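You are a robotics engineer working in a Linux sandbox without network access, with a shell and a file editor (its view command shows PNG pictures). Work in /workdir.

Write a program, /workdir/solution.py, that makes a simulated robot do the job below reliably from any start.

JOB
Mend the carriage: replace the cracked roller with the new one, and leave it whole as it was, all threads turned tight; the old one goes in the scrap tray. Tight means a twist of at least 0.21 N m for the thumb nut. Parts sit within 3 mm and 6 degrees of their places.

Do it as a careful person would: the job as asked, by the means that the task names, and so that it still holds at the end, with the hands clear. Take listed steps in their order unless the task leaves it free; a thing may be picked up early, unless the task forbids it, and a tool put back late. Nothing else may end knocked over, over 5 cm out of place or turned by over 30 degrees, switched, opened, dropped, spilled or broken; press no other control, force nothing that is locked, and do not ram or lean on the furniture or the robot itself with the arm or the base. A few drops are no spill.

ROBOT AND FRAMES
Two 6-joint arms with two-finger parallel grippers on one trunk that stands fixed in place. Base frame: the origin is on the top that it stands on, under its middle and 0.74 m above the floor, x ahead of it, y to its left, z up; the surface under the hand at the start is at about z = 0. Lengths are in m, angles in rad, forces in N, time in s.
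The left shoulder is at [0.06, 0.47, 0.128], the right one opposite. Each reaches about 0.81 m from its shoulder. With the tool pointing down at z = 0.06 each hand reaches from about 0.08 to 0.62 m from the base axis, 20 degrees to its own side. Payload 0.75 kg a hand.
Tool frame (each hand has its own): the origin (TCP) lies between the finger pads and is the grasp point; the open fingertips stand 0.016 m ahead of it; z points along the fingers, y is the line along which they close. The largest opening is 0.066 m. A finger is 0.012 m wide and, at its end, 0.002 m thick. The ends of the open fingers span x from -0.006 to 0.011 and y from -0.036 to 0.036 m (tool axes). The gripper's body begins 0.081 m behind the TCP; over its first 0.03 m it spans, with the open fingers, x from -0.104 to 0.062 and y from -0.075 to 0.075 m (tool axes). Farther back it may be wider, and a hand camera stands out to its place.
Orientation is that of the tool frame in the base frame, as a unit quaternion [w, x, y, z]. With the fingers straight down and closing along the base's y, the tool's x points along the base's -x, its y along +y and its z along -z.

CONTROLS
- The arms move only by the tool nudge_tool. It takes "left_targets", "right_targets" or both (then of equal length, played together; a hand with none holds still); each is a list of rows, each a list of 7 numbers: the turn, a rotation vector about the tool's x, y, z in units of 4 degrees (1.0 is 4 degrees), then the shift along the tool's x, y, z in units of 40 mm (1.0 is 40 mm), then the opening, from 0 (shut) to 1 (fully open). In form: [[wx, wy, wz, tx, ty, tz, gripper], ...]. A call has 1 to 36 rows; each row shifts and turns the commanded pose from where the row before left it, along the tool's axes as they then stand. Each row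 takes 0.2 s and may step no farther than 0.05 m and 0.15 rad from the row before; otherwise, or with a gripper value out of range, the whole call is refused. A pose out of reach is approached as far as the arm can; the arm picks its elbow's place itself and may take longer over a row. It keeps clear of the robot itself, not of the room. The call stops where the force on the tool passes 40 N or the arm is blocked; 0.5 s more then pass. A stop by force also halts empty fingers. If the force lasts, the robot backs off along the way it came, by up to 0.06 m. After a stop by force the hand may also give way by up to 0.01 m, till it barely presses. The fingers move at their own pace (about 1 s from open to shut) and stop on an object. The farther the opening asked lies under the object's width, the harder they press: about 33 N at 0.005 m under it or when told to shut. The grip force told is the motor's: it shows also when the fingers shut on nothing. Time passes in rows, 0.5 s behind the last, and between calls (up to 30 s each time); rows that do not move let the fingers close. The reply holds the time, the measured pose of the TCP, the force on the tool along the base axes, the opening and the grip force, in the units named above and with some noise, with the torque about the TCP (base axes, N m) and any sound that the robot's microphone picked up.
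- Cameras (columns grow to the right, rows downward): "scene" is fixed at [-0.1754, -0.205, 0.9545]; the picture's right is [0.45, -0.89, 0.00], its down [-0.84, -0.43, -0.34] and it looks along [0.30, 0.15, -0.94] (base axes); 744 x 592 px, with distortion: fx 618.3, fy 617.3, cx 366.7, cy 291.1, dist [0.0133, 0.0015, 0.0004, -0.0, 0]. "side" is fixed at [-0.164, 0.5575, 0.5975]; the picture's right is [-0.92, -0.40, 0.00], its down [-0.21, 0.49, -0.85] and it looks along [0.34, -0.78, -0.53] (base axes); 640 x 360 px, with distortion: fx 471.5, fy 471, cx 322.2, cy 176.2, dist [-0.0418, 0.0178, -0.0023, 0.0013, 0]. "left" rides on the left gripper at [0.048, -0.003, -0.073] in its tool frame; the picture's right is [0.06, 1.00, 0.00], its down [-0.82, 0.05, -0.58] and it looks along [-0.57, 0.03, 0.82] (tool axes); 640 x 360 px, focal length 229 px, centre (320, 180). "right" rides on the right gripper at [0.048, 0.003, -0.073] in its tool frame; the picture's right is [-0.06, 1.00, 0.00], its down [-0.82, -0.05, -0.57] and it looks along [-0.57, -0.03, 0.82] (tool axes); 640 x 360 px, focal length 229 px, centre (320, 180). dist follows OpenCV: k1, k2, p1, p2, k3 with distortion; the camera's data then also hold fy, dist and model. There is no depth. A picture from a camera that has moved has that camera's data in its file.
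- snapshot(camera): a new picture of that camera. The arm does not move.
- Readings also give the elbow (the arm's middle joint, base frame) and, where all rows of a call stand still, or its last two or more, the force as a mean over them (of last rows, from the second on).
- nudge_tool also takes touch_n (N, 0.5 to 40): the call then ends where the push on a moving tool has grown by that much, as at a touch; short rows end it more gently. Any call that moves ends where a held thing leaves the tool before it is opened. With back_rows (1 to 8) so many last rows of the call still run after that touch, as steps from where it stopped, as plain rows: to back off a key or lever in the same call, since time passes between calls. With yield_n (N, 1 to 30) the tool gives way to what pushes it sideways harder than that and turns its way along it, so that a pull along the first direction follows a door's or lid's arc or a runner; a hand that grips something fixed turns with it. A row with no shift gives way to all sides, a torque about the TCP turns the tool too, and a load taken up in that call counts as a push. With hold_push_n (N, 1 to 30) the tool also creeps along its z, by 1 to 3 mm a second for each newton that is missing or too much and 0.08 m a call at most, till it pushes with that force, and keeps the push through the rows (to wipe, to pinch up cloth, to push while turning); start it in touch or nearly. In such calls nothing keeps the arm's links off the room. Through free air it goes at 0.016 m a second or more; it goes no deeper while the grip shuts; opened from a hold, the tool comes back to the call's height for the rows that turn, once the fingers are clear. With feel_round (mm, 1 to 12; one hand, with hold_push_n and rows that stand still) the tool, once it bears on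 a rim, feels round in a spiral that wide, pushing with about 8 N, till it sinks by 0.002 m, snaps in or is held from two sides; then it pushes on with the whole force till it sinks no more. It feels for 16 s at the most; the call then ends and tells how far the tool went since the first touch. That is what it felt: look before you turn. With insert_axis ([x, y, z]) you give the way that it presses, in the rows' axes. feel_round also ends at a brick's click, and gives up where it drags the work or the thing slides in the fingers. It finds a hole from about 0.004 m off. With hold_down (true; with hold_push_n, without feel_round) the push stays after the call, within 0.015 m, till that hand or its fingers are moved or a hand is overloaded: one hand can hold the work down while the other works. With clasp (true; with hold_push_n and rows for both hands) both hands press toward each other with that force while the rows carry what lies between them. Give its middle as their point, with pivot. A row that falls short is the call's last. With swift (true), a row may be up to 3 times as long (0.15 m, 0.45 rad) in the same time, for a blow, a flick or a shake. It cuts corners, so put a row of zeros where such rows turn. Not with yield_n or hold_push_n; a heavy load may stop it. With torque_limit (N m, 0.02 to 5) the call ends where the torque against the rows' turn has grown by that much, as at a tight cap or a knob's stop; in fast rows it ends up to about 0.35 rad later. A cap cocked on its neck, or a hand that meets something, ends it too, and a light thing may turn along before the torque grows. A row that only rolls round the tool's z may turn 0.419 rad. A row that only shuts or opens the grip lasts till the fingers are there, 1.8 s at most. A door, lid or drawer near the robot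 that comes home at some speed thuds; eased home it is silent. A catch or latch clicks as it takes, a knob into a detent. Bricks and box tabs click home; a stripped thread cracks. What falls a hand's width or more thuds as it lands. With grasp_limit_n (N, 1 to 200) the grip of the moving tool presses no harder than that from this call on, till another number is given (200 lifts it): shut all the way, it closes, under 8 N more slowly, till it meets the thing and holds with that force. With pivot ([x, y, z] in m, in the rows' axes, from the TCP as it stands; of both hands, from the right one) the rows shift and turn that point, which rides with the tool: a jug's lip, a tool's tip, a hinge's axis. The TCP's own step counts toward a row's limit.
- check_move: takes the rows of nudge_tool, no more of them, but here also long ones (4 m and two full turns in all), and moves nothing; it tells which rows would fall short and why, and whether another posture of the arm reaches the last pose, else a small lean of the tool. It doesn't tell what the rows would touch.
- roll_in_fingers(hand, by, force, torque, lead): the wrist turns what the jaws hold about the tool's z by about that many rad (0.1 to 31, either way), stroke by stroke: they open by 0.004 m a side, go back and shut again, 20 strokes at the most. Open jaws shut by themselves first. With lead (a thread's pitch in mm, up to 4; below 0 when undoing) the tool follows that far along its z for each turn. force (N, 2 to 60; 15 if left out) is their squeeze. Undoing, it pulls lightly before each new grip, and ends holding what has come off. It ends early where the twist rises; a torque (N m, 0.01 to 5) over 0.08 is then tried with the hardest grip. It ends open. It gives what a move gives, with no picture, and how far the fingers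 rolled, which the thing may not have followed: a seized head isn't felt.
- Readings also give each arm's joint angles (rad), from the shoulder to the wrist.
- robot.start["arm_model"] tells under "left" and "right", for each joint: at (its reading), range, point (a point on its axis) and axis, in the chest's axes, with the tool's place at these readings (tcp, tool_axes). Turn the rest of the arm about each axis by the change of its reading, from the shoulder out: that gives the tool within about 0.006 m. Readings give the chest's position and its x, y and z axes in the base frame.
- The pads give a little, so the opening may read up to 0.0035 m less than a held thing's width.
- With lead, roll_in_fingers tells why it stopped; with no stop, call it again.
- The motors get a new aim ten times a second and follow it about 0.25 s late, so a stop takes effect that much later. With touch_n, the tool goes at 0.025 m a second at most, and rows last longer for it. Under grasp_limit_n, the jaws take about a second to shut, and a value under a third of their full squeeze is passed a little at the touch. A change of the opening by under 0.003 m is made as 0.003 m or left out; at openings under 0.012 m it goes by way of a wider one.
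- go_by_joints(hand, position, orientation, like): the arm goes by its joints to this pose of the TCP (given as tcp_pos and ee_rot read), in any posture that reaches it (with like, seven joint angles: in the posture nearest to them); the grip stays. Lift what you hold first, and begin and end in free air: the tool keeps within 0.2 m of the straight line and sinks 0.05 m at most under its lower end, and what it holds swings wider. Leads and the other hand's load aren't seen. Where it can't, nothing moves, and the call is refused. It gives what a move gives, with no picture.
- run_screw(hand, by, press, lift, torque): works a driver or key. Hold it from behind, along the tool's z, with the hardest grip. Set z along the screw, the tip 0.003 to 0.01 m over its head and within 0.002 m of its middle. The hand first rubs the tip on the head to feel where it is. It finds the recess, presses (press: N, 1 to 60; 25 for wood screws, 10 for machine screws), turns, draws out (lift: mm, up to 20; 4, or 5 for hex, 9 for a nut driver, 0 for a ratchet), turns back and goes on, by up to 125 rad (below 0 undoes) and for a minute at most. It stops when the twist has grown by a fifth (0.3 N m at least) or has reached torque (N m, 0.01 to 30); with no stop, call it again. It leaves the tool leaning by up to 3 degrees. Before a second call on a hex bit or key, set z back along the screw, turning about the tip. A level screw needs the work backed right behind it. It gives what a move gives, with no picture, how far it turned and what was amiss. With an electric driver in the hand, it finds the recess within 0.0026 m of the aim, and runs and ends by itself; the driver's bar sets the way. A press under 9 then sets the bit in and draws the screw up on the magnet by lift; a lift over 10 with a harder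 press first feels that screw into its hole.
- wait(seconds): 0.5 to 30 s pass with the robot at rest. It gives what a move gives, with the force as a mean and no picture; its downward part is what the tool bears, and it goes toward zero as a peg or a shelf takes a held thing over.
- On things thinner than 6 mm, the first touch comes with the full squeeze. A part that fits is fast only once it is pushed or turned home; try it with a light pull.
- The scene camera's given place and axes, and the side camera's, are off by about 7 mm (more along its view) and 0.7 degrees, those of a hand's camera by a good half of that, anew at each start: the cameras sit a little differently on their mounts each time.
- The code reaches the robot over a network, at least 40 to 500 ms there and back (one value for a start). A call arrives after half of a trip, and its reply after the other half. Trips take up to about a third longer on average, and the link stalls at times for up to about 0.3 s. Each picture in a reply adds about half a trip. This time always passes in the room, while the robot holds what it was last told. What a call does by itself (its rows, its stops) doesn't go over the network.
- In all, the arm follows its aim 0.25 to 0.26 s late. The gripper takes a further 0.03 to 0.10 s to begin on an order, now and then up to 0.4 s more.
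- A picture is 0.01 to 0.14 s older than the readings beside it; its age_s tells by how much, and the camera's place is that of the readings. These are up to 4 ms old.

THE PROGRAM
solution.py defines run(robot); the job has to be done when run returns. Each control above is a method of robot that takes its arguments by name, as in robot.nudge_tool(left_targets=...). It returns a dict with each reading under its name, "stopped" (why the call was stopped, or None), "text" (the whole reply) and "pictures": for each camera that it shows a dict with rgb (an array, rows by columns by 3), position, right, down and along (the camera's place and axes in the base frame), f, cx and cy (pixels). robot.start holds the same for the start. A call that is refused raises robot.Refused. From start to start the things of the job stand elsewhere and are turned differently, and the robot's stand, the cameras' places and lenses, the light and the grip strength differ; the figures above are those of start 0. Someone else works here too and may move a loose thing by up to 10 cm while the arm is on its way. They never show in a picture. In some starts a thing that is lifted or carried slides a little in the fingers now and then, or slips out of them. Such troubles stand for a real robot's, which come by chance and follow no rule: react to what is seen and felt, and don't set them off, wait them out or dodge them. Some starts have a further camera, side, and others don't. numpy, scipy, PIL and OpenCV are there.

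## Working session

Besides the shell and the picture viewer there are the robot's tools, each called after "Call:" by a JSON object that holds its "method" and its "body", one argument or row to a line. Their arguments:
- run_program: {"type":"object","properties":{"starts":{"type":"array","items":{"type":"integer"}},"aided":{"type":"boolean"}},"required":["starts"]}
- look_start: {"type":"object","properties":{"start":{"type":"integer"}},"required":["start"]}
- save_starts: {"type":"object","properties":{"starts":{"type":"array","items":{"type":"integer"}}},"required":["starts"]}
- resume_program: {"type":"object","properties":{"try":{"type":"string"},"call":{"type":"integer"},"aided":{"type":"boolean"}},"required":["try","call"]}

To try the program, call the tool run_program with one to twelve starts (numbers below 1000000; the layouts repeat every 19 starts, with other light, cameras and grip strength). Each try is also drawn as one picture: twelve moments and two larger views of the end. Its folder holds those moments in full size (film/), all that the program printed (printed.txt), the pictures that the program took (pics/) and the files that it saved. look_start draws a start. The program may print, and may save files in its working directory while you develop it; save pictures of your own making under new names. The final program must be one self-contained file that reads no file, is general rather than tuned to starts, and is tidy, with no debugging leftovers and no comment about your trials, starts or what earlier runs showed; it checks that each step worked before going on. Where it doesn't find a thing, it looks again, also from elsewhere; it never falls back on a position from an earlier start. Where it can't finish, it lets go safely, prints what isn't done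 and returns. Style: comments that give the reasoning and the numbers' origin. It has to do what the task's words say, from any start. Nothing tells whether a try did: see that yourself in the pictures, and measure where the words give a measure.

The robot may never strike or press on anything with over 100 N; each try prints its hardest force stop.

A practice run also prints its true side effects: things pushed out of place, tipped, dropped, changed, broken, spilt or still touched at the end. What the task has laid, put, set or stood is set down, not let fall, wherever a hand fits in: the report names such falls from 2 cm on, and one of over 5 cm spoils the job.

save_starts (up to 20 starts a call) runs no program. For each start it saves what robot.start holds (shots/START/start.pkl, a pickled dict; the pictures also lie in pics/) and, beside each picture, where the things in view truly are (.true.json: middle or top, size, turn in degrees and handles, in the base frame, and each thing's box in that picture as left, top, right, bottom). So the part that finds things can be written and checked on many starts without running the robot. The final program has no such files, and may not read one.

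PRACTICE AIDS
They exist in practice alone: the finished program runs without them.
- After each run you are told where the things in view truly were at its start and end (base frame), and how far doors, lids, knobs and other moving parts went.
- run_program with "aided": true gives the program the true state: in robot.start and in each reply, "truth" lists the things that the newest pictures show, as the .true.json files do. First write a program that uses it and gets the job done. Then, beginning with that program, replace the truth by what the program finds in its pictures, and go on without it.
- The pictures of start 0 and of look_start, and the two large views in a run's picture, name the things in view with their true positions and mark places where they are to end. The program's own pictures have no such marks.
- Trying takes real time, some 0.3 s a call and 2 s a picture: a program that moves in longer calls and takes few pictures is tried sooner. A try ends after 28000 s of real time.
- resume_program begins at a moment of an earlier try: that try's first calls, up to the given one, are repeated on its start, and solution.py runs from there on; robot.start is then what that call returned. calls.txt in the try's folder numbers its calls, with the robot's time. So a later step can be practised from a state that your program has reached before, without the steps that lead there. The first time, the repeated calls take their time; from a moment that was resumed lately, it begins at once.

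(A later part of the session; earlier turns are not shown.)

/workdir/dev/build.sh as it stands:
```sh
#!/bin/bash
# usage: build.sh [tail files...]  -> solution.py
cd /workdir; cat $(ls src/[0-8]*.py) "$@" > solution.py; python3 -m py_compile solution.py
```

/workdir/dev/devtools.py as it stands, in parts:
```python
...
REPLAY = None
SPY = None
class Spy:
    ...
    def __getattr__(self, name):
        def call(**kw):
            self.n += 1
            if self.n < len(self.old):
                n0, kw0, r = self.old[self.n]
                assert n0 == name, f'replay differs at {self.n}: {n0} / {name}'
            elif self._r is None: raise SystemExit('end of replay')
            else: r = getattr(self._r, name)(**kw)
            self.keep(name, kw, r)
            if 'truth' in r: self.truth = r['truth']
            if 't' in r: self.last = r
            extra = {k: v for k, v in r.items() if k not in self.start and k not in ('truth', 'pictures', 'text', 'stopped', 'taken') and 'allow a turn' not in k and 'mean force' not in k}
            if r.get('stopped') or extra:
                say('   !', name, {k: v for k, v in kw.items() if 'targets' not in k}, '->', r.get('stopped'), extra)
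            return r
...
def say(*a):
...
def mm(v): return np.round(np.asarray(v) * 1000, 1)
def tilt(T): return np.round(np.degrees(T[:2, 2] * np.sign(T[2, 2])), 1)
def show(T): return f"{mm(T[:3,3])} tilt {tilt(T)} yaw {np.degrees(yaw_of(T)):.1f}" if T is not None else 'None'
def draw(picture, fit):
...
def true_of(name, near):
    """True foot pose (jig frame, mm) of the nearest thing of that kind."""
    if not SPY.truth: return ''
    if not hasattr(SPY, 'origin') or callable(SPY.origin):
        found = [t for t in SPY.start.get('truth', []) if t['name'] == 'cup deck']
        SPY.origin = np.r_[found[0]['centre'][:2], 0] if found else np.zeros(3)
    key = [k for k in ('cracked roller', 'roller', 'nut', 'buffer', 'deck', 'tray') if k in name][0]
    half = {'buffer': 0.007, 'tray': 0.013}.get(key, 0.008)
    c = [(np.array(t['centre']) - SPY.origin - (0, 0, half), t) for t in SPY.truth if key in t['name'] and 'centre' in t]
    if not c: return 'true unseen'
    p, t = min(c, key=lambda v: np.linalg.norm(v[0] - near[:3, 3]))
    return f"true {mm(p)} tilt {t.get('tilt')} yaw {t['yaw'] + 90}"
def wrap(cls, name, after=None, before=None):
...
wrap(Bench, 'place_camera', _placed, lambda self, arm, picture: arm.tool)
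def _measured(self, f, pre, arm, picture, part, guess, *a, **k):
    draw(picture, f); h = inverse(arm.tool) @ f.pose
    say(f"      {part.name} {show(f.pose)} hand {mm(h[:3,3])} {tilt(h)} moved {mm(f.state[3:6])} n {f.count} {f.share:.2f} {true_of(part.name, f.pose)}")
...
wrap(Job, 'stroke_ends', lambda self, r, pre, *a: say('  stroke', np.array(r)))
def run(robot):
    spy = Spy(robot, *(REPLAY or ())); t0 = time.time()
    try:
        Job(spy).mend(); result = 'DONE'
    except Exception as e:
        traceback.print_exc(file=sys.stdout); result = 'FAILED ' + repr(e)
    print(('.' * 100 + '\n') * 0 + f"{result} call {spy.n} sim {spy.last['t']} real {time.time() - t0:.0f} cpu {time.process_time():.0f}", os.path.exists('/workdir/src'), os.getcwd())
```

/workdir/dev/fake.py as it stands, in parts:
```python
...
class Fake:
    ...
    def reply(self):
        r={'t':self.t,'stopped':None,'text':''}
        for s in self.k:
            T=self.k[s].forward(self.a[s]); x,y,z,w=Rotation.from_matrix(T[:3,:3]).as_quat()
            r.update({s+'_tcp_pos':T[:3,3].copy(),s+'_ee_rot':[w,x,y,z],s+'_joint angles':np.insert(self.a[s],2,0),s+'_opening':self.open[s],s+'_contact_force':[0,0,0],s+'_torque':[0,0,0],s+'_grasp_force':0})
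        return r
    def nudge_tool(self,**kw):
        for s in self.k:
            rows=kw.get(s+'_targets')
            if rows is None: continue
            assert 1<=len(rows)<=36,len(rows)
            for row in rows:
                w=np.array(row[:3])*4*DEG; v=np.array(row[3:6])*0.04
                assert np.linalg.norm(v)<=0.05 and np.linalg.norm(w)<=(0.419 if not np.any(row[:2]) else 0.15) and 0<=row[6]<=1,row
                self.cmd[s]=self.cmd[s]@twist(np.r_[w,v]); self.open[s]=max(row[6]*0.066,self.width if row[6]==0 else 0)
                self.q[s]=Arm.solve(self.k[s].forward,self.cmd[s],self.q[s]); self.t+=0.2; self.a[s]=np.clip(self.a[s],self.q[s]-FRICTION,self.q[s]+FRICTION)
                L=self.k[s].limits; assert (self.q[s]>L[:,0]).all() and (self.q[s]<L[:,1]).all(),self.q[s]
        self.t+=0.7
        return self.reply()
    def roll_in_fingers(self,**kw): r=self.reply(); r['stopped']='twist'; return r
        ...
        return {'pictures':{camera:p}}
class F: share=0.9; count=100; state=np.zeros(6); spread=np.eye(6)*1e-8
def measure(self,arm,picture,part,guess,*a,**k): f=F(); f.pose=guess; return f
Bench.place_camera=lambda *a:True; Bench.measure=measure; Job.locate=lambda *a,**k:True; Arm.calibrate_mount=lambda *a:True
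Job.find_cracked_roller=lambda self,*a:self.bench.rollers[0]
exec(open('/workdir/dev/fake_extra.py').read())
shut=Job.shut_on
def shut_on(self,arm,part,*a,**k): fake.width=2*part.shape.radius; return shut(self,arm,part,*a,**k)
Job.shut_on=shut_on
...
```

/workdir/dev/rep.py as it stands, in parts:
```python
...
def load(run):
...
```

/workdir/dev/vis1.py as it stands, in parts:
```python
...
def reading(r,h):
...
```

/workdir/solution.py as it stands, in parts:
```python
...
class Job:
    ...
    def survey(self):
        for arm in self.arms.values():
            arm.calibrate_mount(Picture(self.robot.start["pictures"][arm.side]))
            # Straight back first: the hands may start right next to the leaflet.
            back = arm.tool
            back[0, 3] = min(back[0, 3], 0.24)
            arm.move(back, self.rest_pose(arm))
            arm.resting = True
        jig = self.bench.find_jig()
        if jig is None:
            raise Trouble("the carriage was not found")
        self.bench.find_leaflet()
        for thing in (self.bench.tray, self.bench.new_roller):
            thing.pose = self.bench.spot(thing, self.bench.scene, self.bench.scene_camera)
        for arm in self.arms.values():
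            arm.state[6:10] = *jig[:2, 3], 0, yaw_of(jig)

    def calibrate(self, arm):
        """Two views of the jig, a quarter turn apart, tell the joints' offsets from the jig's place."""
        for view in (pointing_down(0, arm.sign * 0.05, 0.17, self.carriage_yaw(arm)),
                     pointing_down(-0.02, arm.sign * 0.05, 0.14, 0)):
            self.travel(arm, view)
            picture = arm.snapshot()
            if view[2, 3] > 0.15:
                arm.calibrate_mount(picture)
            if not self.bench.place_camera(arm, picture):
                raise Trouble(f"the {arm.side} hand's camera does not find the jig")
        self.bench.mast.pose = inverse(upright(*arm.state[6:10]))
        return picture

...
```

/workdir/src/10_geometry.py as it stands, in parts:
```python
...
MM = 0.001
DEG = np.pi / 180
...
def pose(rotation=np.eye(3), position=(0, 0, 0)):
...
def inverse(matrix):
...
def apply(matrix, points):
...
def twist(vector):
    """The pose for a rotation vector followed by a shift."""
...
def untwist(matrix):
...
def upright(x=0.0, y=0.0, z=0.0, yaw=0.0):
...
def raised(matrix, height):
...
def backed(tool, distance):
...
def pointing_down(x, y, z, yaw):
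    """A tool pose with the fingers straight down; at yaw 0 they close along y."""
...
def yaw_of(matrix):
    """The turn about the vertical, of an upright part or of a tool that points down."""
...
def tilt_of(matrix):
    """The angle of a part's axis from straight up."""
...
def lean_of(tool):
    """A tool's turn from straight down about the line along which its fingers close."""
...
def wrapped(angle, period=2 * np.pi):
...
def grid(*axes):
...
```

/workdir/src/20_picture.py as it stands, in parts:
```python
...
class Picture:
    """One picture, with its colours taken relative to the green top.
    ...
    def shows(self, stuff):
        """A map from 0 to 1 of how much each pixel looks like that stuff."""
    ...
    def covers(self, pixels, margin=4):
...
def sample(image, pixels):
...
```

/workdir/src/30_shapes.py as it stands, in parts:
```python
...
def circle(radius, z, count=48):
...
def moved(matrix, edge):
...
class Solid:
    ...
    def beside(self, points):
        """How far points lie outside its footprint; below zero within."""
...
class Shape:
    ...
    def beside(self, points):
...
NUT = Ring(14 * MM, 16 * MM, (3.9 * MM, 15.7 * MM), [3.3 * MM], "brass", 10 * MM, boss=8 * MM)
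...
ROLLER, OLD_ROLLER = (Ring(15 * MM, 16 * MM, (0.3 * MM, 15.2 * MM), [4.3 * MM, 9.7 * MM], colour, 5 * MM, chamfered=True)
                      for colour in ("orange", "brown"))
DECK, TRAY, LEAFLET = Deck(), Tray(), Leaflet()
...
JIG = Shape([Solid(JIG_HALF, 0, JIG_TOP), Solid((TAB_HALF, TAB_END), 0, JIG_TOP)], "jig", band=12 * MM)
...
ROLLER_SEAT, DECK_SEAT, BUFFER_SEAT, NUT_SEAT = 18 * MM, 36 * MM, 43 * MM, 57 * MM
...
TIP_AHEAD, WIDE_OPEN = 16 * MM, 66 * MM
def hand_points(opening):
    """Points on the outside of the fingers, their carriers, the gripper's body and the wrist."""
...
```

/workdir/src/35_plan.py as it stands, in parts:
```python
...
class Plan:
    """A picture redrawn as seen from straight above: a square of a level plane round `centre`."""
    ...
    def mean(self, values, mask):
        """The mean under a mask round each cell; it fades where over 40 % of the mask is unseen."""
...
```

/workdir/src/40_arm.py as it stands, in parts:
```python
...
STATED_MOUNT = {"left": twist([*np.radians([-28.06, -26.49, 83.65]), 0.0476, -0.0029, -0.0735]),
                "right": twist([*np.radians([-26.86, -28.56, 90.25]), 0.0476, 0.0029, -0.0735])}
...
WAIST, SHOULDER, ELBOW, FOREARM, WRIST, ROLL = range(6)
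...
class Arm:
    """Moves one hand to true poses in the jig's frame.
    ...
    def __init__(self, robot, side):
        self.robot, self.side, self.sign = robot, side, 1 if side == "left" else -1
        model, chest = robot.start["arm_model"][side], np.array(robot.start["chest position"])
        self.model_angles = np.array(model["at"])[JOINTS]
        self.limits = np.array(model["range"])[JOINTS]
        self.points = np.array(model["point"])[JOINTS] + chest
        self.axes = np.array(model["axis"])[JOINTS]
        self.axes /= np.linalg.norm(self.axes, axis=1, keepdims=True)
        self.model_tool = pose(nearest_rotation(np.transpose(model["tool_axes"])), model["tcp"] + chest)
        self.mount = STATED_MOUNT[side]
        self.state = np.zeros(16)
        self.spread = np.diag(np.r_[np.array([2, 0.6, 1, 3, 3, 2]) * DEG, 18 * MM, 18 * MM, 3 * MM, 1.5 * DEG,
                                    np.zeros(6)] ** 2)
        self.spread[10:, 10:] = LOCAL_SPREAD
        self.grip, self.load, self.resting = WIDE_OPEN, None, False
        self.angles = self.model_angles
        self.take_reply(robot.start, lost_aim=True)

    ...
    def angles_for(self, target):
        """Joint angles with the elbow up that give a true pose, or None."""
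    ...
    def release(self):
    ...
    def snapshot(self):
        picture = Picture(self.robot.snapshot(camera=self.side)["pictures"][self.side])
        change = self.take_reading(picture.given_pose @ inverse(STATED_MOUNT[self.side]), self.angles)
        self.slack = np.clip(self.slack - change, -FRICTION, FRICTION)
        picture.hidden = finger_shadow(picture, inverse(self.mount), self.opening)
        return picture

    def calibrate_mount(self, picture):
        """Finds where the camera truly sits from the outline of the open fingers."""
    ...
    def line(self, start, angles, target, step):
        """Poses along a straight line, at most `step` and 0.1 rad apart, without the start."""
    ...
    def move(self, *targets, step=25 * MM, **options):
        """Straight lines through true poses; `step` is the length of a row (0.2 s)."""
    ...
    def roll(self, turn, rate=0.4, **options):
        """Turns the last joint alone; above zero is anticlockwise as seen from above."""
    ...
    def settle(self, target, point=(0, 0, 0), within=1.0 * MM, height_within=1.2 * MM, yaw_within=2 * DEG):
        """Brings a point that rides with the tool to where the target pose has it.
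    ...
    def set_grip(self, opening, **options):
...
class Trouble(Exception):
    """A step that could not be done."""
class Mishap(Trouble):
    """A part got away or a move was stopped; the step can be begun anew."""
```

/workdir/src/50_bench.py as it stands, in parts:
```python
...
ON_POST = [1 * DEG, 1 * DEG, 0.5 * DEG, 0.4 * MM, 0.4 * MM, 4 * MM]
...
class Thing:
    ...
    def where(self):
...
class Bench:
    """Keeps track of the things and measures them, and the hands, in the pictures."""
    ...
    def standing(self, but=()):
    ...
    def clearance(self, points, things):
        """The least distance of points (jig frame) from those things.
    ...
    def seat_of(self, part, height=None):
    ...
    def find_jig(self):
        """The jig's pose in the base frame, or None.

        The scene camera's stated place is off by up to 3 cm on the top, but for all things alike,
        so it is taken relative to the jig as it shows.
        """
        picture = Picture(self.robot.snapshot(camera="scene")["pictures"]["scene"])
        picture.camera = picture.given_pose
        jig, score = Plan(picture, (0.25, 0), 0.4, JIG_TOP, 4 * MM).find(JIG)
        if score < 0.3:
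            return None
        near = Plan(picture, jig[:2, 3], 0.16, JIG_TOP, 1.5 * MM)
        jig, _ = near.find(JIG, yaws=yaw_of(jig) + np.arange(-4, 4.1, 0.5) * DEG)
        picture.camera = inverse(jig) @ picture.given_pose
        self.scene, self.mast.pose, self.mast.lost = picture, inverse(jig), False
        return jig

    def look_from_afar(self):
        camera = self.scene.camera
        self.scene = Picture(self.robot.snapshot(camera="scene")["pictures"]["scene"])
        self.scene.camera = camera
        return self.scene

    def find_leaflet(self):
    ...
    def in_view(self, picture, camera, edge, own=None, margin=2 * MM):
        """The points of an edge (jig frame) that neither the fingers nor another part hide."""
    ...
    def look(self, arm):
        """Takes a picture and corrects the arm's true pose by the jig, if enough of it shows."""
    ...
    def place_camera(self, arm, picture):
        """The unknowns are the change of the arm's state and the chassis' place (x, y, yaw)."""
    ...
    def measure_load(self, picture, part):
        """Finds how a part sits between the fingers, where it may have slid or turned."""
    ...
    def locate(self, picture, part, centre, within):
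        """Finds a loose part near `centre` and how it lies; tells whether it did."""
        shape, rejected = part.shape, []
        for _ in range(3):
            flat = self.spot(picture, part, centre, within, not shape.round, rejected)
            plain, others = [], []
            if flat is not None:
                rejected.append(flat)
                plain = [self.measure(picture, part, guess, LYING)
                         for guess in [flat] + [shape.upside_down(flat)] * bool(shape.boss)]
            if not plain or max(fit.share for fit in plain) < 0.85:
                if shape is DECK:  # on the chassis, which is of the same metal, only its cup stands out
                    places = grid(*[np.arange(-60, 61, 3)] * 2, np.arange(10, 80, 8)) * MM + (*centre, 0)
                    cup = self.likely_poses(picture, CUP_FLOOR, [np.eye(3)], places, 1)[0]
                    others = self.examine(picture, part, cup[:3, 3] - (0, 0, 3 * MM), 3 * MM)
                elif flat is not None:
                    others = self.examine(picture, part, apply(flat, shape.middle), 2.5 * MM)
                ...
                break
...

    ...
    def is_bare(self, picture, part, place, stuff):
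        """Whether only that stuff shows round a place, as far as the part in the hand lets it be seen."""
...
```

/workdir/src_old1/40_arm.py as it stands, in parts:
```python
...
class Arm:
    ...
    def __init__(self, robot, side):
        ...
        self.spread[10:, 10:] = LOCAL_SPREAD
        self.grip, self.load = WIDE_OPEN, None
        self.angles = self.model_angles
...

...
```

```bash
cd /workdir; cat > src/60_hands.py <<'EOF'
# ---------------------------------------------------------------- getting about, taking and putting

HOVER = 30 * MM               # from a grip back to where the fingertips are clear of the part
AMPLE = 20 * MM               # more room than this round the hand is no better
LEAN = (-55 * DEG, 38 * DEG)  # how far the hand can lean on the top before its body comes near it
YAWS = np.arange(-12, 12) * 15 * DEG


def opening_for(part):
    return min(WIDE_OPEN, 2 * part.shape.radius + 14 * MM)


def tips_over_foot(part):
    """The fingertips stay 3 mm above what a ring lies on, and 2 mm above the plate round the deck's cup."""
    return DECK.plate + 2 * MM if part.shape is DECK else 3 * MM


def grip_on(part, place, turn, lean=0.0):
    """The tool's pose that grips a part at that place across its axis."""
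    middle = part.shape.middle[2]
    tool = place @ pointing_down(0, 0, middle, turn) @ twist([0, lean, 0, 0, 0, 0])
    tool = backed(tool, TIP_AHEAD + tips_over_foot(part) - middle)
    return raised(tool, max(0, 2 * MM - apply(tool, hand_points(opening_for(part)))[:, 2].min()))


def tool_for(part, place, yaw):
    """The tool's pose, at about that yaw, that stands the part in the hand on that place.

    Where the hand cannot lean far enough for that, the part stands on its edge there.
    """
    turn = yaw - yaw_of(place @ inverse(part.pose))
    tool = place @ upright(yaw=turn if part.shape.round else np.pi * round(turn / np.pi)) @ inverse(part.pose)
    about = upright(*apply(part.pose, part.shape.middle))
    tool = tool @ about @ twist([0, np.clip(lean_of(tool), *LEAN) - lean_of(tool), 0, 0, 0, 0]) @ inverse(about)
    return raised(tool, place[2, 3] - part.shape.lowest(tool @ part.pose))


def sits_square(part):
    """Whether the part in the hand is held well enough to go onto its stud or pin."""
    depth = part.pose[2, 3] - TIP_AHEAD - tips_over_foot(part)
    return (-part.pose[2, 2] > np.cos(12 * DEG) and abs(part.pose[0, 3]) < 8 * MM and -2.5 * MM < depth < 7 * MM
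            and (part.shape.round or abs(part.pose[0, 1]) < np.sin(20 * DEG)))


class Hands:
    """What either arm does with a single part. Only one arm at a time is away from its rest."""

    def __init__(self, robot):
        self.bench = Bench(robot)
        self.arms = {1: Arm(robot, "left"), -1: Arm(robot, "right")}
        self.busy = None

    # ---- getting about

    @staticmethod
    def carriage_yaw(arm, part=None):
        """The camera looks along the carriage from the arm's own side, where it sees most of the jig.

        With the deck it looks across, and so sees both of its holes.
        """
        return 0 if part and part.shape is DECK else -arm.sign * np.pi / 2

    @staticmethod
    def rest_pose(arm):
        """In front of its shoulder, out of the other arm's way and of the scene camera's view."""
        return inverse(upright(*arm.state[6:10])) @ pointing_down(0.24, arm.sign * 0.42, 0.22, -arm.sign * 0.6)

    def room(self, tools, points, things):
        return self.bench.clearance(np.vstack([apply(tool, points) for tool in tools]), things)

    def travel(self, arm, target):
        """Goes up only as far as the things on the way ask, across, and straight down."""
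        if self.busy is not arm:
            self.rest()
        self.busy = arm
        start, points, tall = arm.tool, hand_points(max(arm.opening, arm.grip)), self.bench.tall()
        if arm.load:
            points = np.vstack([points, apply(arm.load.pose, arm.load.shape.corners)])

        def across(route):
            tools, angles = [route[0]], arm.angles
            for tool in route[1:]:
                tools += arm.line(tools[-1], angles, tool, 10 * MM)
                reached = arm.angles_for(tool)
                angles = angles if reached is None else reached
            return tools

        height = max(start[2, 3], target[2, 3])
        route = first, last = raised(start, height - start[2, 3]), raised(target, height - target[2, 3])
        if self.room(across(route), points, tall) < 10 * MM:
            # Near the mast or the leaflet it may have to turn at one end, or to go by the carriage.
            halfway = (0, (start[1, 3] + target[1, 3]) / 2)
            vias = [pointing_down(*at, height, yaw_of(like))
                    for at, like in ((last[:2, 3], start), (first[:2, 3], target), (halfway, start), (halfway, target))]
            routes = [route] + [(first, via, last) for via in vias if arm.angles_for(via) is not None]
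            route = max(routes, key=lambda way: min(self.room(across(way), points, tall), 10 * MM))
        tools, low = across(route), self.bench.standing(but=tall)
        # Someone may have moved a loose thing, so it also stays above the tallest of those.
        rise = max(0, TRAY.height + 6 * MM - min(apply(tool, points)[:, 2].min() for tool in tools))
        while rise < 0.1 and self.room([raised(tool, rise) for tool in tools], points, low) < 5 * MM:
            rise += 4 * MM
        arm.move(*[raised(tool, rise) for tool in route], target, step=12 * MM if arm.load else 25 * MM)

    def rest(self):
        if self.busy:
            self.travel(self.busy, self.rest_pose(self.busy))
            self.busy = None

    def choose(self, arm, tools, costs, opening, but=()):
        """Of these tool poses the one within reach that has most room for its cost, and that room."""
        points, things = hand_points(opening), self.bench.standing(but)
        rooms = np.array([min(self.room([tool, backed(tool, HOVER / 2), backed(tool, HOVER)], points, things), AMPLE)
                          for tool in tools])
        for index in np.argsort(np.array(costs) - rooms + 0.1 * (rooms < 0))[:40]:
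            tool = tools[index]
            if all(arm.angles_for(at) is not None for at in (tool, raised(backed(tool, HOVER), 0.05))):
                return tool, rooms[index]
        return None, -1.0

    def best_grip(self, arm, part, place, liked=None):
        """The best grip on a part at that place, and the room round the hand; (None, -1) out of reach.

        A part that lies on its side or upside down is taken with the hand leaning, so that it
        can be stood up by leaning the other way. Costs are in metres of room.
        """
        liked = self.carriage_yaw(arm, part) if liked is None else liked
        tools, costs = [], []
        for lean in np.arange(-180, 180, 9) * DEG if tilt_of(place) > 10 * DEG else [0]:
            for turn in YAWS:
                tool = grip_on(part, place, turn, lean)
                if LEAN[0] <= lean_of(tool) <= LEAN[1] and abs(tool[2, 1]) < np.sin(35 * DEG):
                    tools.append(tool)
                    costs.append(30 * MM * abs(lean - np.clip(lean, *LEAN)) + 3 * MM * abs(lean)
                                 + 10 * MM * abs(tool[2, 1]) + 2 * MM * abs(wrapped(yaw_of(tool) - liked))
                                 + 15 * MM * abs(wrapped(turn, np.pi)) * (not part.shape.round))
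        return self.choose(arm, tools, costs, opening_for(part), [part])

    # ---- finding

    def view_over(self, arm, point, height=0.13):
        tools = [pointing_down(*point, height, yaw) for yaw in YAWS]
        view, room = self.choose(arm, tools, 2 * MM * abs(wrapped(YAWS - self.carriage_yaw(arm))), WIDE_OPEN)
        return view if room > 0 else None

    def places_to_search(self, thing):
        """Where it last was, where the scene camera shows it, and then all round the jig."""
        if thing.pose is not None:
            yield thing.pose[:2, 3]
        self.rest()
        place = self.bench.spot(self.bench.look_from_afar(), thing)
        if place is not None:
            yield place[:2, 3]
        own_side = 1 if thing.pose is not None and thing.pose[1, 3] > 0 else -1
        for side in (own_side, -own_side):
            for x, y in ((0, 0.03), (-0.08, 0.12), (0.08, 0.15), (0, 0.28), (-0.1, 0.26), (0.15, 0.3)):
                yield np.array([x, side * y])

    def search(self, thing, arms=None):
        """Finds a thing that has fallen or been moved."""
        thing.lost = True
        for point in self.places_to_search(thing):
            for arm in arms or sorted(self.arms.values(), key=lambda arm: -arm.sign * point[1] - 0.1 * (arm is self.busy)):
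                view = self.view_over(arm, point)
                if view is not None:
                    self.travel(arm, view)
                    if self.bench.locate(self.bench.look(arm), thing, point, 0.25):
                        return
                    break
        raise Trouble(f"the {thing.name} was not found")

    def hover_over(self, arm, part):
        """Brings the open hand over a part, measures where that is, and gives the grip for it."""
        bench, arm.grip = self.bench, opening_for(part)
        if part.seated:
            yaw = self.carriage_yaw(arm, part)
            self.travel(arm, backed(grip_on(part, bench.seat_of(part, part.pose[2, 3]), yaw), HOVER))
            picture = bench.look(arm)
            guess = bench.seat_of(part, part.pose[2, 3])
            fit = bench.measure(picture, part, guess, ON_POST)
            part.pose = bench.seat_of(part, fit.pose[2, 3]) if fit.share > 0.6 else guess
            return grip_on(part, part.pose, yaw)
        grip, _ = self.best_grip(arm, part, part.pose)
        for _ in range(4):
            if grip is None:
                break
            arm.grip = WIDE_OPEN
            self.travel(arm, backed(grip, HOVER + 10 * MM))
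            if not bench.locate(bench.look(arm), part, part.middle()[:2], 0.12):
                part.lost = True
                raise Mishap(f"the {part.name} is not where it was")
            before, (grip, _) = grip, self.best_grip(arm, part, part.pose, yaw_of(grip))
            change = None if grip is None else untwist(inverse(before) @ grip)
            if grip is not None and np.linalg.norm(change[3:]) < 15 * MM and np.linalg.norm(change[:3]) < 25 * DEG:
                arm.grip = opening_for(part)
                return grip
        raise Mishap(f"the {arm.side} hand found no grip on the {part.name}")

    # ---- taking and letting go

    @staticmethod
    def reach_to(arm, grip):
        """Lines up with the fingertips just above the part, and then goes down round it."""
        arm.move(backed(grip, 18 * MM))
        arm.settle(backed(grip, 18 * MM), within=1.5 * MM, height_within=2 * MM)
        arm.move(grip, step=5 * MM, touch_n=20)
        arm.settle(grip)

    @staticmethod
    def shut_on(arm, part):
        arm.set_grip(0.0)
        if abs(arm.opening + 1.5 * MM - 2 * part.shape.radius) > 3.5 * MM:
            arm.set_grip(opening_for(part))
            part.lost, part.seated = True, False
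            raise Mishap(f"the fingers did not get hold of the {part.name}")

    def take(self, arm, part):
        self.reach_to(arm, self.hover_over(arm, part))
        self.shut_on(arm, part)
        lowest, over_jig = part.shape.lowest(part.pose), JIG.beside(part.middle()) < 0
        in_hand = inverse(arm.tool) @ part.pose
        part.pose = upright(y=-apply(in_hand, part.shape.middle)[1]) @ in_hand  # the fingers centre it
        part.holder, part.seated, arm.load = arm, False, part
        arm.move(raised(arm.tool, max(15 * MM, (part.post + 6 * MM - lowest) * over_jig)), step=4 * MM)
        self.check_load(arm)

    def check_load(self, arm):
        picture = self.bench.look(arm)
        self.bench.measure_load(picture, arm.load)
        return picture

    @staticmethod
    def let_go(arm):
        part = arm.release()
        arm.set_grip(opening_for(part))
        arm.move(backed(arm.tool, HOVER), step=8 * MM)

    # ---- putting down

    def set_down(self, arm, place, yaw, stuff="top"):
        """Sets the load down on that place, unless anything but that stuff shows there."""
        part = arm.load
        self.travel(arm, raised(tool_for(part, place, yaw), TRAY.height + 6 * MM - place[2, 3]))
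        if not self.bench.is_bare(self.check_load(arm), part, place, stuff):
            return False
        tool = tool_for(part, place, yaw)
        arm.move(raised(tool, 10 * MM), step=8 * MM)
        arm.move(raised(tool, -1 * MM), step=3 * MM)  # the arm gives, so that is a light touch
        self.let_go(arm)
        if tilt_of(part.pose) > 10 * DEG:
            part.lost = True  # it has tipped over from its edge
        else:
            part.pose = upright(*part.pose[:2, 3], place[2, 3], yaw_of(part.pose))
        return True

    def parking_places(self, arm, next_arm):
        """Free places on the top, the nearest to the carriage first, each with the tool's yaw there."""
        bench, part = self.bench, arm.load
        plan, things = Plan(bench.first_scene, (0, 0), 0.45, 0, 5 * MM), bench.standing()
        steps = np.arange(-26, 27) * plan.cell
        offsets = grid(steps, steps, [0]).reshape(len(steps), -1, 3)
        for gap in (30 * MM, 16 * MM):
            for turn in [0] if part.shape.round else [0, np.pi / 2]:
                footprint = part.shape.beside(apply(upright(yaw=-turn), offsets)) < gap
                bare = plan.mean(plan.shows("top") > 0.3, footprint) > 0.98
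                spots = plan.points[::3, ::3][bare[::3, ::3]]
                for spot in sorted(spots, key=lambda at: np.linalg.norm(at[:2] - (0, next_arm.sign * 0.11))):
                    place = upright(*spot, turn)
                    if bench.clearance(apply(place, part.shape.corners) * (1, 1, 0), things) < gap:
                        continue
                    tools = [tool_for(part, place, yaw) for yaw in (YAWS if part.shape.round else (0, np.pi))]
                    costs = [2 * MM * abs(wrapped(yaw_of(tool) - self.carriage_yaw(arm, part))) for tool in tools]
                    tool, room = self.choose(arm, tools, costs, opening_for(part))
                    if min(room, self.best_grip(next_arm, part, place)[1]) > 0.6 * gap:
                        yield place, yaw_of(tool)

    def park(self, arm, next_arm):
        """Puts the load down where `next_arm` can take it."""
        taken = []
        for place, yaw in self.parking_places(arm, next_arm):
            if all(np.linalg.norm((place - other)[:2, 3]) > 50 * MM for other in taken):
                if self.set_down(arm, place, yaw):
                    return
                taken.append(place)
        raise Trouble(f"there is no free place for the {arm.load.name}")

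    def thread_on(self, arm, depth):
        """Slips the load over its stud or pin, and down till its foot is at `depth`."""
        part, yaw = arm.load, self.carriage_yaw(arm, arm.load)
        yaw_within = 0.4 * DEG if part.shape is DECK else 5 * DEG  # 0.4 degrees are 0.5 mm at a stud

        def tool_at(height, shift=(0, 0)):
            return tool_for(part, upright(*shift) @ self.bench.seat_of(part, height), yaw)

        def off_seat():
            self.check_load(arm)
            return (part.where() - self.bench.seat_of(part))[:3, 3]

        self.travel(arm, tool_at(part.post + 8 * MM))
        # The chamfers forgive about 1.5 mm. If it stands on the tip, it tries a little to each side.
        for shift in np.array([(0, 0), (0, 0), (1, 0), (-1, 0), (0, 1), (0, -1)]) * MM:
            for _ in range(2):
                off_seat()
                if not sits_square(part):
                    raise Mishap(f"the {part.name} has slid in the fingers")
                arm.settle(tool_at(part.post + 3.5 * MM, shift), part.pose[:3, 3], 0.6 * MM, yaw_within=yaw_within)
            arm.move(raised(arm.tool, max(part.post - 6 * MM, depth - 2 * MM) - part.where()[2, 3]), step=2 * MM)
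            off = off_seat()
            if np.hypot(*off[:2]) < 1.8 * MM and part.where()[2, 3] < max(part.post - 2.5 * MM, depth + 1.5 * MM):
                break
            arm.move(tool_at(part.post + 6 * MM), step=4 * MM)
        else:
            raise Mishap(f"the {part.name} does not go on")
        if part.where()[2, 3] > depth + 2 * MM:
            arm.move(raised(arm.tool, depth - 1.5 * MM - part.where()[2, 3]), step=3 * MM)
            self.check_load(arm)


EOF
cat > src/70_job.py <<'EOF'
# ---------------------------------------------------------------- the job

PITCH = 1 * MM       # of the studs' thread, measured
NUT_FREE = 63 * MM   # a nut that is off its thread rests on the stud's tip at this height
# The wrist's torque reading includes up to 0.05 N m of friction and scatters by 0.03, so 0.38 is
# safely above the 0.21 asked for. The fingers slip on the knurl at about 0.45.
TIGHT, TIGHT_ENOUGH = 0.38, 0.31


class Job(Hands):
    def __init__(self, robot):
        super().__init__(robot)
        self.robot, self.step = robot, "finding the carriage"

    # ---- the start

    def survey(self):
        bench = self.bench
        for arm in self.arms.values():
            arm.calibrate_mount(Picture(self.robot.start["pictures"][arm.side]))
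            # Straight back first: the hands may start right next to the leaflet.
            back = arm.tool
            back[0, 3] = min(back[0, 3], 0.24)
            arm.move(back, self.rest_pose(arm))
        for _ in range(3):
            jig = bench.find_jig()
            if jig is not None:
                break
        else:
            raise Trouble("the carriage was not found")
        bench.find_leaflet()
        for thing in (bench.tray, bench.new_roller):
            thing.pose = bench.spot(bench.scene, thing)
            thing.lost = thing.pose is None
        for arm in self.arms.values():
            arm.state[6:10] = *jig[:2, 3], 0, yaw_of(jig)

    def calibrate(self, arm):
        """Two views of the jig, a quarter turn apart, tell the joints' offsets from the jig's place."""
        along, found = self.carriage_yaw(arm), 0
        for x, y, z, yaw in ((0, 0.05, 0.17, along), (-0.02, 0.05, 0.14, 0), (0, 0.08, 0.14, along),
                             (-0.03, 0, 0.19, 0), (0, 0.03, 0.2, along)):
            self.travel(arm, pointing_down(x, arm.sign * y, z, yaw))
            picture = arm.snapshot()
            if not found:
                arm.calibrate_mount(picture)
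            found += self.bench.place_camera(arm, picture)
            if found == 2:
                self.bench.mast.pose = inverse(upright(*arm.state[6:10]))
                return
        raise Trouble(f"the {arm.side} hand's camera does not find the jig")

    def find_cracked_roller(self, arm):
        """With the deck off all four rollers show; the worn one has lost its orange."""
        bench = self.bench
        rollers = [roller for roller in bench.rollers if roller.seated]
        for y, z in ((0.04, 0.12), (0, 0.11), (0.06, 0.16)):
            self.travel(arm, pointing_down(0, arm.sign * y, z, self.carriage_yaw(arm)))
            picture, orange = bench.look(arm), []
            for roller in rollers:
                tyre = moved(roller.pose, circle(12.5 * MM, ROLLER.height))
                pixels = picture.pixels(apply(inverse(picture.camera), tyre[:, :3]))
                shown = bench.in_view(picture, picture.camera, tyre, roller) & picture.covers(pixels)
                orange.append(sample(picture.shows("orange"), pixels)[shown].mean() if shown.sum() > 5 else 1)
            self.orange = orange
            if min(orange) < 0.3 and sorted(orange)[1] > min(orange) + 0.3:
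                return rollers[np.argmin(orange)]
        raise Trouble("the cracked roller was not told from the others")

    # ---- carrying

    def carry(self, arm, part, deliver, arrived):
        """Has `arm` deliver a part, and begins anew whenever it gets away.

        A part that only the other arm reaches, or that is held askew, is parked and taken again.
        """
        for _ in range(12):
            try:
                if part.lost:
                    self.search(part)
                    part.seated = part.seat is not None and self.is_home(part)
                if not part.holder:
                    if arrived(part):
                        return
                    hands = (arm, self.arms[-arm.sign])
                    self.take(arm if part.seated else
                              max(hands, key=lambda hand: min(self.best_grip(hand, part, part.pose)[1], MM)), part)
                if part.holder is arm and sits_square(part):
                    deliver(arm, part)
                else:
                    self.park(part.holder, arm)
            except Mishap as mishap:
                print(f"{mishap}; trying again")
                self.back_off(part)
        raise Trouble(f"the {part.name} got away too often")

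    def back_off(self, part):
        arm = self.busy
        if arm:
            if not arm.load:
                arm.set_grip(opening_for(part))
            try:
                arm.move(backed(arm.tool, HOVER), step=8 * MM)
            except Mishap as mishap:
                print(mishap)

    def is_home(self, part):
        """Whether it sits on its stud or pin and is down; a nut need only rest on the stud's tip."""
        off = (part.pose - self.bench.seat_of(part))[:3, 3]
        high = 2.5 * MM + (NUT_FREE - NUT_SEAT) * (part.shape is NUT)
        return (np.hypot(*off[:2]) < 2.5 * MM and -3 * MM < off[2] < high and tilt_of(part.pose) < 5 * DEG
                and (part.shape.round or abs(wrapped(yaw_of(part.pose), np.pi)) < 3 * DEG))

    def put_aside(self, arm, part):
        def is_parked(part):
            foot = apply(part.pose, part.shape.corners) * (1, 1, 0)
            return (tilt_of(part.pose) < 10 * DEG and part.pose[2, 3] < 2 * MM
                    and self.bench.clearance(foot, [self.bench.jig]) > 10 * MM
                    and self.best_grip(arm, part, part.pose)[1] > 5 * MM)

        self.carry(arm, part, lambda *_: self.park(arm, arm), is_parked)

    def put_in_tray(self, arm, part):
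        tray = self.bench.tray

        def deliver(*_):
            for _ in range(3):
                if tray.lost:
                    self.search(tray, [arm])
                place = raised(tray.pose, TRAY.floor)
                tools = [tool_for(part, place, yaw) for yaw in YAWS]
                tool, _ = self.choose(arm, tools, 2 * MM * abs(wrapped(YAWS - self.carriage_yaw(arm))), opening_for(part))
                if tool is not None and self.set_down(arm, place, yaw_of(tool), "tray"):
                    return
                tray.lost = True
            raise Trouble("the scrap tray is out of reach")

        def is_in_tray(part):
            return not tray.lost and TRAY.beside(apply(inverse(tray.pose), part.middle())) < -20 * MM

        self.carry(arm, part, deliver, is_in_tray)

    def put_back(self, arm, part):
        def deliver(*_):
            self.thread_on(arm, NUT_FREE if part.shape is NUT else part.seat[2, 3])
            if part.shape is NUT:
                # A quarter turn under the light push that it has now makes the thread bite.
                stud = upright(*part.where()[:2, 3])
                pushed = raised(arm.tool, -1 * MM)
                arm.move(*[stud @ upright(yaw=-0.09 * k) @ inverse(stud) @ pushed for k in range(1, 17)])
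            self.let_go(arm)
            part.seated = self.is_home(part)
            part.lost = not part.seated

        self.carry(arm, part, deliver, lambda part: part.seated)

    # ---- the nuts

    def stroke_ends(self, arm):
        """How far the hand can turn either way from where it is, as angles of its last joint."""
        points, ends = hand_points(arm.opening), []
        for way in (-1, 1):
            turn = 0.0
            while (abs(turn) < 2.4 and abs(arm.angles[ROLL] + arm.sign * turn) < arm.limits[ROLL, 1] - 0.3
                   and self.room([arm.tool @ upright(yaw=-turn)], points, self.bench.tall()) > 5 * MM):
                turn += way * 0.1
            ends.append(arm.sign * arm.angles[ROLL] + turn)
        return ends

    def turn_nut(self, arm, nut, height, **options):
        """Turns a nut stroke by stroke till it should be at that height, or the twist stops it.

        The fingers stay where they grip a tight nut; the 6 mm of thread are less than its head.
        """
        turn = (height - nut.pose[2, 3]) / PITCH * 2 * np.pi
        self.reach_to(arm, grip_on(nut, self.bench.seat_of(nut), self.carriage_yaw(arm)))
        first, last = self.stroke_ends(arm)[::1 if turn > 0 else -1]
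        for _ in range(int(np.ceil(turn / (last - first)))):
            arm.roll(first - arm.sign * arm.angles[ROLL])
            self.shut_on(arm, nut)
            stopped = arm.roll(last - first, **options)["stopped"]
            arm.set_grip(opening_for(nut))
            if stopped:
                break
            nut.pose[2, 3] = np.clip(nut.pose[2, 3] + (last - first) / (2 * np.pi) * PITCH, NUT_SEAT, NUT_FREE)
        return stopped

    def unscrew(self, arm, nut):
        """Turns a good turn more than the thread is long, and sees that the nut has risen."""
        turned = False
        for _ in range(4):
            try:
                self.hover_over(arm, nut)
                if turned and nut.pose[2, 3] > NUT_FREE - 1 * MM:
                    return
                self.turn_nut(arm, nut, NUT_FREE + 1.3 * PITCH)
                turned = True
            except Mishap as mishap:
                print(f"{mishap}; trying again")
                self.back_off(nut)
                if nut.lost:
                    self.search(nut)
                    nut.seated = self.is_home(nut)
                    if not nut.seated:
                        return
        raise Trouble(f"the {nut.name} does not come off")

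    def tighten(self, arm, nut):
        """Small steps from a fresh grip, till the twist reads enough; gives the highest reading."""
        self.reach_to(arm, grip_on(nut, self.bench.seat_of(nut), self.carriage_yaw(arm)))
        self.shut_on(arm, nut)
        twists = []
        while len(twists) < 20 and max(twists, default=0) < TIGHT:
            stopped = arm.roll(-0.05)["stopped"]
            twists.append(arm.torque[2])
            if stopped:
                break
        arm.set_grip(opening_for(nut))
        self.twists = twists
        return max(twists)

    def screw_on(self, arm, nut):
        bears = False
        for _ in range(8):
            try:
                self.put_back(arm, nut)
                self.hover_over(arm, nut)
                if bears and nut.pose[2, 3] < NUT_SEAT + 1.5 * MM and self.tighten(arm, nut) > TIGHT_ENOUGH:
                    arm.move(backed(arm.tool, HOVER), step=8 * MM)
                    return
                # The running nut takes under 0.1 N m.
                bears = self.turn_nut(arm, nut, min(nut.pose[2, 3], NUT_SEAT) - 2 * PITCH, torque_limit=0.18)
            except Mishap as mishap:
                print(f"{mishap}; trying again")
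                self.back_off(nut)
        raise Trouble(f"the {nut.name} did not get tight")

    # ---- the order of the work

    def mend(self):
        bench, left, right = self.bench, self.arms[1], self.arms[-1]
        self.survey()
        self.calibrate(left)
        self.calibrate(right)
        for arm in (right, left):
            self.step = f"taking off the {arm.side} thumb nut and buffer"
            self.unscrew(arm, bench.nuts[arm.sign])
            self.put_aside(arm, bench.nuts[arm.sign])
            self.put_aside(arm, bench.buffers[arm.sign])
        self.step = "taking off the deck"
        self.put_aside(left, bench.deck)

        self.step = "putting the cracked roller in the scrap tray"
        if bench.tray.lost:
            self.search(bench.tray)
        arm = left if bench.tray.pose[1, 3] > 0 else right
        old, new = self.find_cracked_roller(arm), bench.new_roller
        old.name, old.shape, new.seat, new.post = "cracked roller", OLD_ROLLER, old.seat, old.post
        self.put_in_tray(arm, old)
        self.step = "putting the new roller on"
        self.put_back(left if new.seat[1, 3] > 0 else right, new)

        self.step = "putting the deck back"
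        self.put_back(left, bench.deck)
        self.step = "putting the buffers back"
        for arm in (left, right):
            self.put_back(arm, bench.buffers[arm.sign])
        for arm in (right, left):
            self.step = f"screwing on the {arm.side} thumb nut"
            self.screw_on(arm, bench.nuts[arm.sign])
        self.rest()


EOF
python3 - <<'EOF'
s=open('/workdir/src/50_bench.py').read()
s=s.replace("self.scene, self.mast.pose, self.mast.lost = picture, inverse(jig), False","self.scene, self.mast.pose, self.mast.lost = picture, inverse(jig), False")
s=s.replace('''        camera = self.scene.camera
        self.scene = Picture(self.robot.snapshot(camera="scene")["pictures"]["scene"])
        self.scene.camera = camera
        return self.scene
''','''        picture = Picture(self.robot.snapshot(camera="scene")["pictures"]["scene"])
        picture.camera = self.scene.camera
        return picture
''')
s=s.replace('''        shape, rejected = part.shape, []
''','''        shape, rejected = part.shape, []
        if part is self.tray:
            place = self.spot(picture, part, centre, within)
            part.pose, part.lost = (part.pose, True) if place is None else (place, False)
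            return not part.lost
''')
open('/workdir/src/50_bench.py','w').write(s)
s=open('/workdir/src/60_hands.py').read()
s=s.replace("bench.first_scene","bench.scene")
open('/workdir/src/60_hands.py','w').write(s)
s=open('/workdir/src/40_arm.py').read()
s=s.replace("self.grip, self.load, self.resting = WIDE_OPEN, None, False","self.grip, self.load = WIDE_OPEN, None")
open('/workdir/src/40_arm.py','w').write(s)

d=open('/workdir/dev/devtools.py').read()
a=d.index('def _measured'); b=d.index('def run(')
d=d[:a]+'''def _measured(self, f, pre, picture, part, guess, *a, **k):
    picture.fits = getattr(picture, 'fits', []) + [f]
    if not getattr(self, 'inside', 0):
        draw(picture, f); say(f"      on post {part.name} {show(f.pose)} n {f.count} {f.share:.2f} {true_of(part.name, f.pose)}")
wrap(Bench, 'measure', _measured)
def _enter(self, picture, part, *a, **k):
    self.inside = 1; picture.fits = []
    if not SPY.quiet:
        arm = [x for x in JOB.arms.values() if np.allclose(x.camera, picture.camera)][0]
        pickle.dump(dict(n=SPY.n, name=part.name, held=part.holder is not None, guess=part.where(), args=a, camera=picture.camera, tool=arm.tool, opening=arm.opening, truth=SPY.truth, chassis=self.chassis,
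            others=[(p.name, p.where()) for p in self.parts + [self.tray, self.leaflet, self.mast] if p is not part and not p.lost]), CASES); CASES.flush()
    return part.pose
def _located(self, r, pre, picture, part, *a):
    self.inside = 0; fits = picture.fits; f = max(fits, key=lambda f: f.share) if fits else None; draw(picture, f)
    say(f"      locate {part.name} {r} {show(part.pose)} T {np.degrees(tilt_of(part.pose)) if r else 0:.0f} shares", np.array([f.share for f in fits[:16]]), true_of(part.name, part.pose if part.pose is not None else np.eye(4)))
wrap(Bench, 'locate', _located, _enter)
def _load(self, r, pre, picture, part):
    self.inside = 0; fits = picture.fits; draw(picture, max(fits, key=lambda f: f.share)); d = untwist(inverse(pre) @ part.pose); h = part.pose
    slid = np.linalg.norm(d[3:]) > 2 * MM or np.linalg.norm(d[:3]) > 4 * DEG
    say(f"      held {part.name} {show(part.where())} hand {mm(h[:3,3])} {tilt(h)} {'SLID' if slid else ''} shares", np.array([f.share for f in fits]), true_of(part.name, part.where()))
wrap(Bench, 'measure_load', _load, _enter)
wrap(Bench, 'is_bare', lambda self, r, pre, *a: say('    bare', r) if not r else None)
wrap(Bench, 'spot', lambda self, r, pre, picture, thing, *a, **k: say('    spot', thing.name, show(r), f'{self.score:.2f}', '' if getattr(self, 'inside', 0) else true_of(thing.name, r if r is not None else np.eye(4))))
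wrap(Arm, 'settle', lambda self, r, pre, target, point=(0, 0, 0), *a, **k: say('    settle', r, 'in', SPY.n - pre, 'off', mm(apply(self.tool, point) - apply(target, point)), 'tilt', tilt(self.tool)), lambda *a, **k: SPY.n)
wrap(Arm, 'set_grip', lambda self, r, pre, *a, **k: say(f'    grip {self.opening*1000:.1f} {r[self.side + "_grasp_force"]} N {show(self.tool)} F {self.force}') if self.grip == 0 else None)
Arm_roll = Arm.roll
wrap(Arm, 'roll', lambda self, r, pre, *a, **k: say(f'    roll {a[0]:.2f} {show(self.tool)} F {self.force} T {self.torque[2]}', true_of('nut', self.tool)) if self.grip == 0 and abs(a[0]) > 0.1 else None)
wrap(Arm, 'move', lambda self, r, pre, *a, **k: say(f'    move {show(self.tool)} off {mm((self.tool - a[-1])[:3,3])} F {self.force}') if k.get('step', 1) < 0.0035 else None)
wrap(Arm, 'calibrate_mount', lambda self, r, pre, *a: say('  mount', self.side, r, mm((self.mount @ inverse(STATED_MOUNT[self.side]))[:3, 3])))
for _n in 'take set_down thread_on unscrew screw_on put_back put_aside put_in_tray calibrate search turn_nut'.split():
    wrap(Job, _n, None, lambda self, *a, _n=_n, **k: say(_n.upper(), *[x.name if isinstance(x, Thing) else x.side if isinstance(x, Arm) else show(x) if isinstance(x, np.ndarray) else round(x, 4) if isinstance(x, float) else '' for x in a]))
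wrap(Job, 'survey', lambda self, r, pre: say('leaflet', self.bench.leaflet.lost, show(self.bench.leaflet.pose), 'mast', show(self.bench.mast.pose)))
wrap(Job, 'find_cracked_roller', lambda self, r, pre, *a: say('orange', np.array(self.orange)))
wrap(Job, 'stroke_ends', lambda self, r, pre, *a: say('  stroke', np.array(r)))
wrap(Job, 'tighten', lambda self, r, pre, arm, nut: say('  twists', np.array(self.twists), true_of('nut', arm.tool)))
wrap(Job, 'best_grip', lambda self, r, pre, arm, part, place, *a: say('    best grip', arm.side, show(r[0]), mm(r[1])) if tilt_of(place) > 0.17 or r[1] < 0.01 else None)
def main(spy): JOB.mend()
def run(robot):
    global JOB, CASES
    spy = Spy(robot, *(REPLAY or ())); t0 = time.time(); CASES = open('cases.pkl', 'wb')
    try:
        JOB = Job(spy); main(spy); result = 'DONE'
    except Exception as e:
        traceback.print_exc(file=sys.stdout); result = 'FAILED ' + repr(e)
    print(f"{result} call {spy.n} sim {spy.last['t']} real {time.time() - t0:.0f} cpu {time.process_time():.0f}")
'''
d=d.replace("if r.get('stopped') or extra:","extra.pop('taken', None); extra = {k: v for k, v in extra.items() if 'stopped' not in k}\n            if r.get('stopped') or extra:").replace("('truth', 'pictures', 'text', 'stopped', 'taken') and","('truth', 'pictures', 'text', 'stopped') and 'taken' not in k and")
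open('/workdir/dev/devtools.py','w').write(d)
f=open('/workdir/dev/fake.py').read()
a=f.index('class F:'); b=f.index("exec(open")
f=f[:a]+'''class F: share=0.9; count=100; state=np.zeros(6); spread=np.eye(6)*1e-8
def measure(self,picture,part,guess,*a,**k): f=F(); f.pose=guess; return f
def locate(self,picture,part,*a): part.lost=False; return True
Bench.place_camera=lambda *a:True; Bench.measure=measure; Bench.locate=locate; Arm.calibrate_mount=lambda *a:True; Bench.measure_load=lambda *a:None; Bench.is_bare=lambda *a:True
Job.find_cracked_roller=lambda self,*a:self.bench.rollers[0]
'''+f[b:]
f=f.replace("return shut(self,arm,part,*a,**k)","return shut(arm,part,*a,**k)").replace("fake.width=2*part.shape.radius","fake.width=2*part.shape.radius-0.001")
f=f.replace("s+'_torque':[0,0,0]","s+'_torque':[0,0,0.4]").replace("        self.t+=0.7\n        return self.reply()","        self.t+=0.7; r=self.reply()\n        if 'torque_limit' in kw and min(n.pose[2,3] for n in S.JOB.bench.nuts.values() if n.pose[1,3]*(1 if 'left_targets' in kw else -1)>0)<0.0571: r['stopped']='twist'\n        return r")
open('/workdir/dev/fake.py','w').write(f)
EOF
dev/build.sh dev/devtools.py; time python3 dev/fake.py 0 5
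```

```text
0 DONE call 356 sim 680.7000000000137 real 21 cpu 22 right [  30. -165.    0.]1.57 right [ -30. -195.    0.]1.57 left [-30. 165.   0.]-1.5 left [ 45. 165.   0.]-1.5 left [ 30. 315.   0.]0.00 right [ -86. -371.    4.]2.35 [' [-2.1  2.7]', ' [-2.77  2.03]']
5 FAILED Trouble('there is no free place for the deck') call 182 sim 355.09999999999116 real 200 cpu 221 right [ -30. -165.    0.]1.57 right [  45. -165.    0.]1.83 left [ 90. 270.   0.]1.83 left [-90. -60.   0.]-0.5 [' [-2.07  2.73]', ' [-2.67  0.73]']
  File "/workdir/solution.py", line 1837, in run
  File "/workdir/solution.py", line 1832, in main
  File "/workdir/solution.py", line 1693, in mend
  File "/workdir/solution.py", line 1563, in put_aside
  File "/workdir/solution.py", line 1531, in carry
  File "/workdir/solution.py", line 1563, in <lambda>
  File "/workdir/solution.py", line 1409, in park
real	3m42.611s
user	3m40.482s
sys	0m0.516s
```

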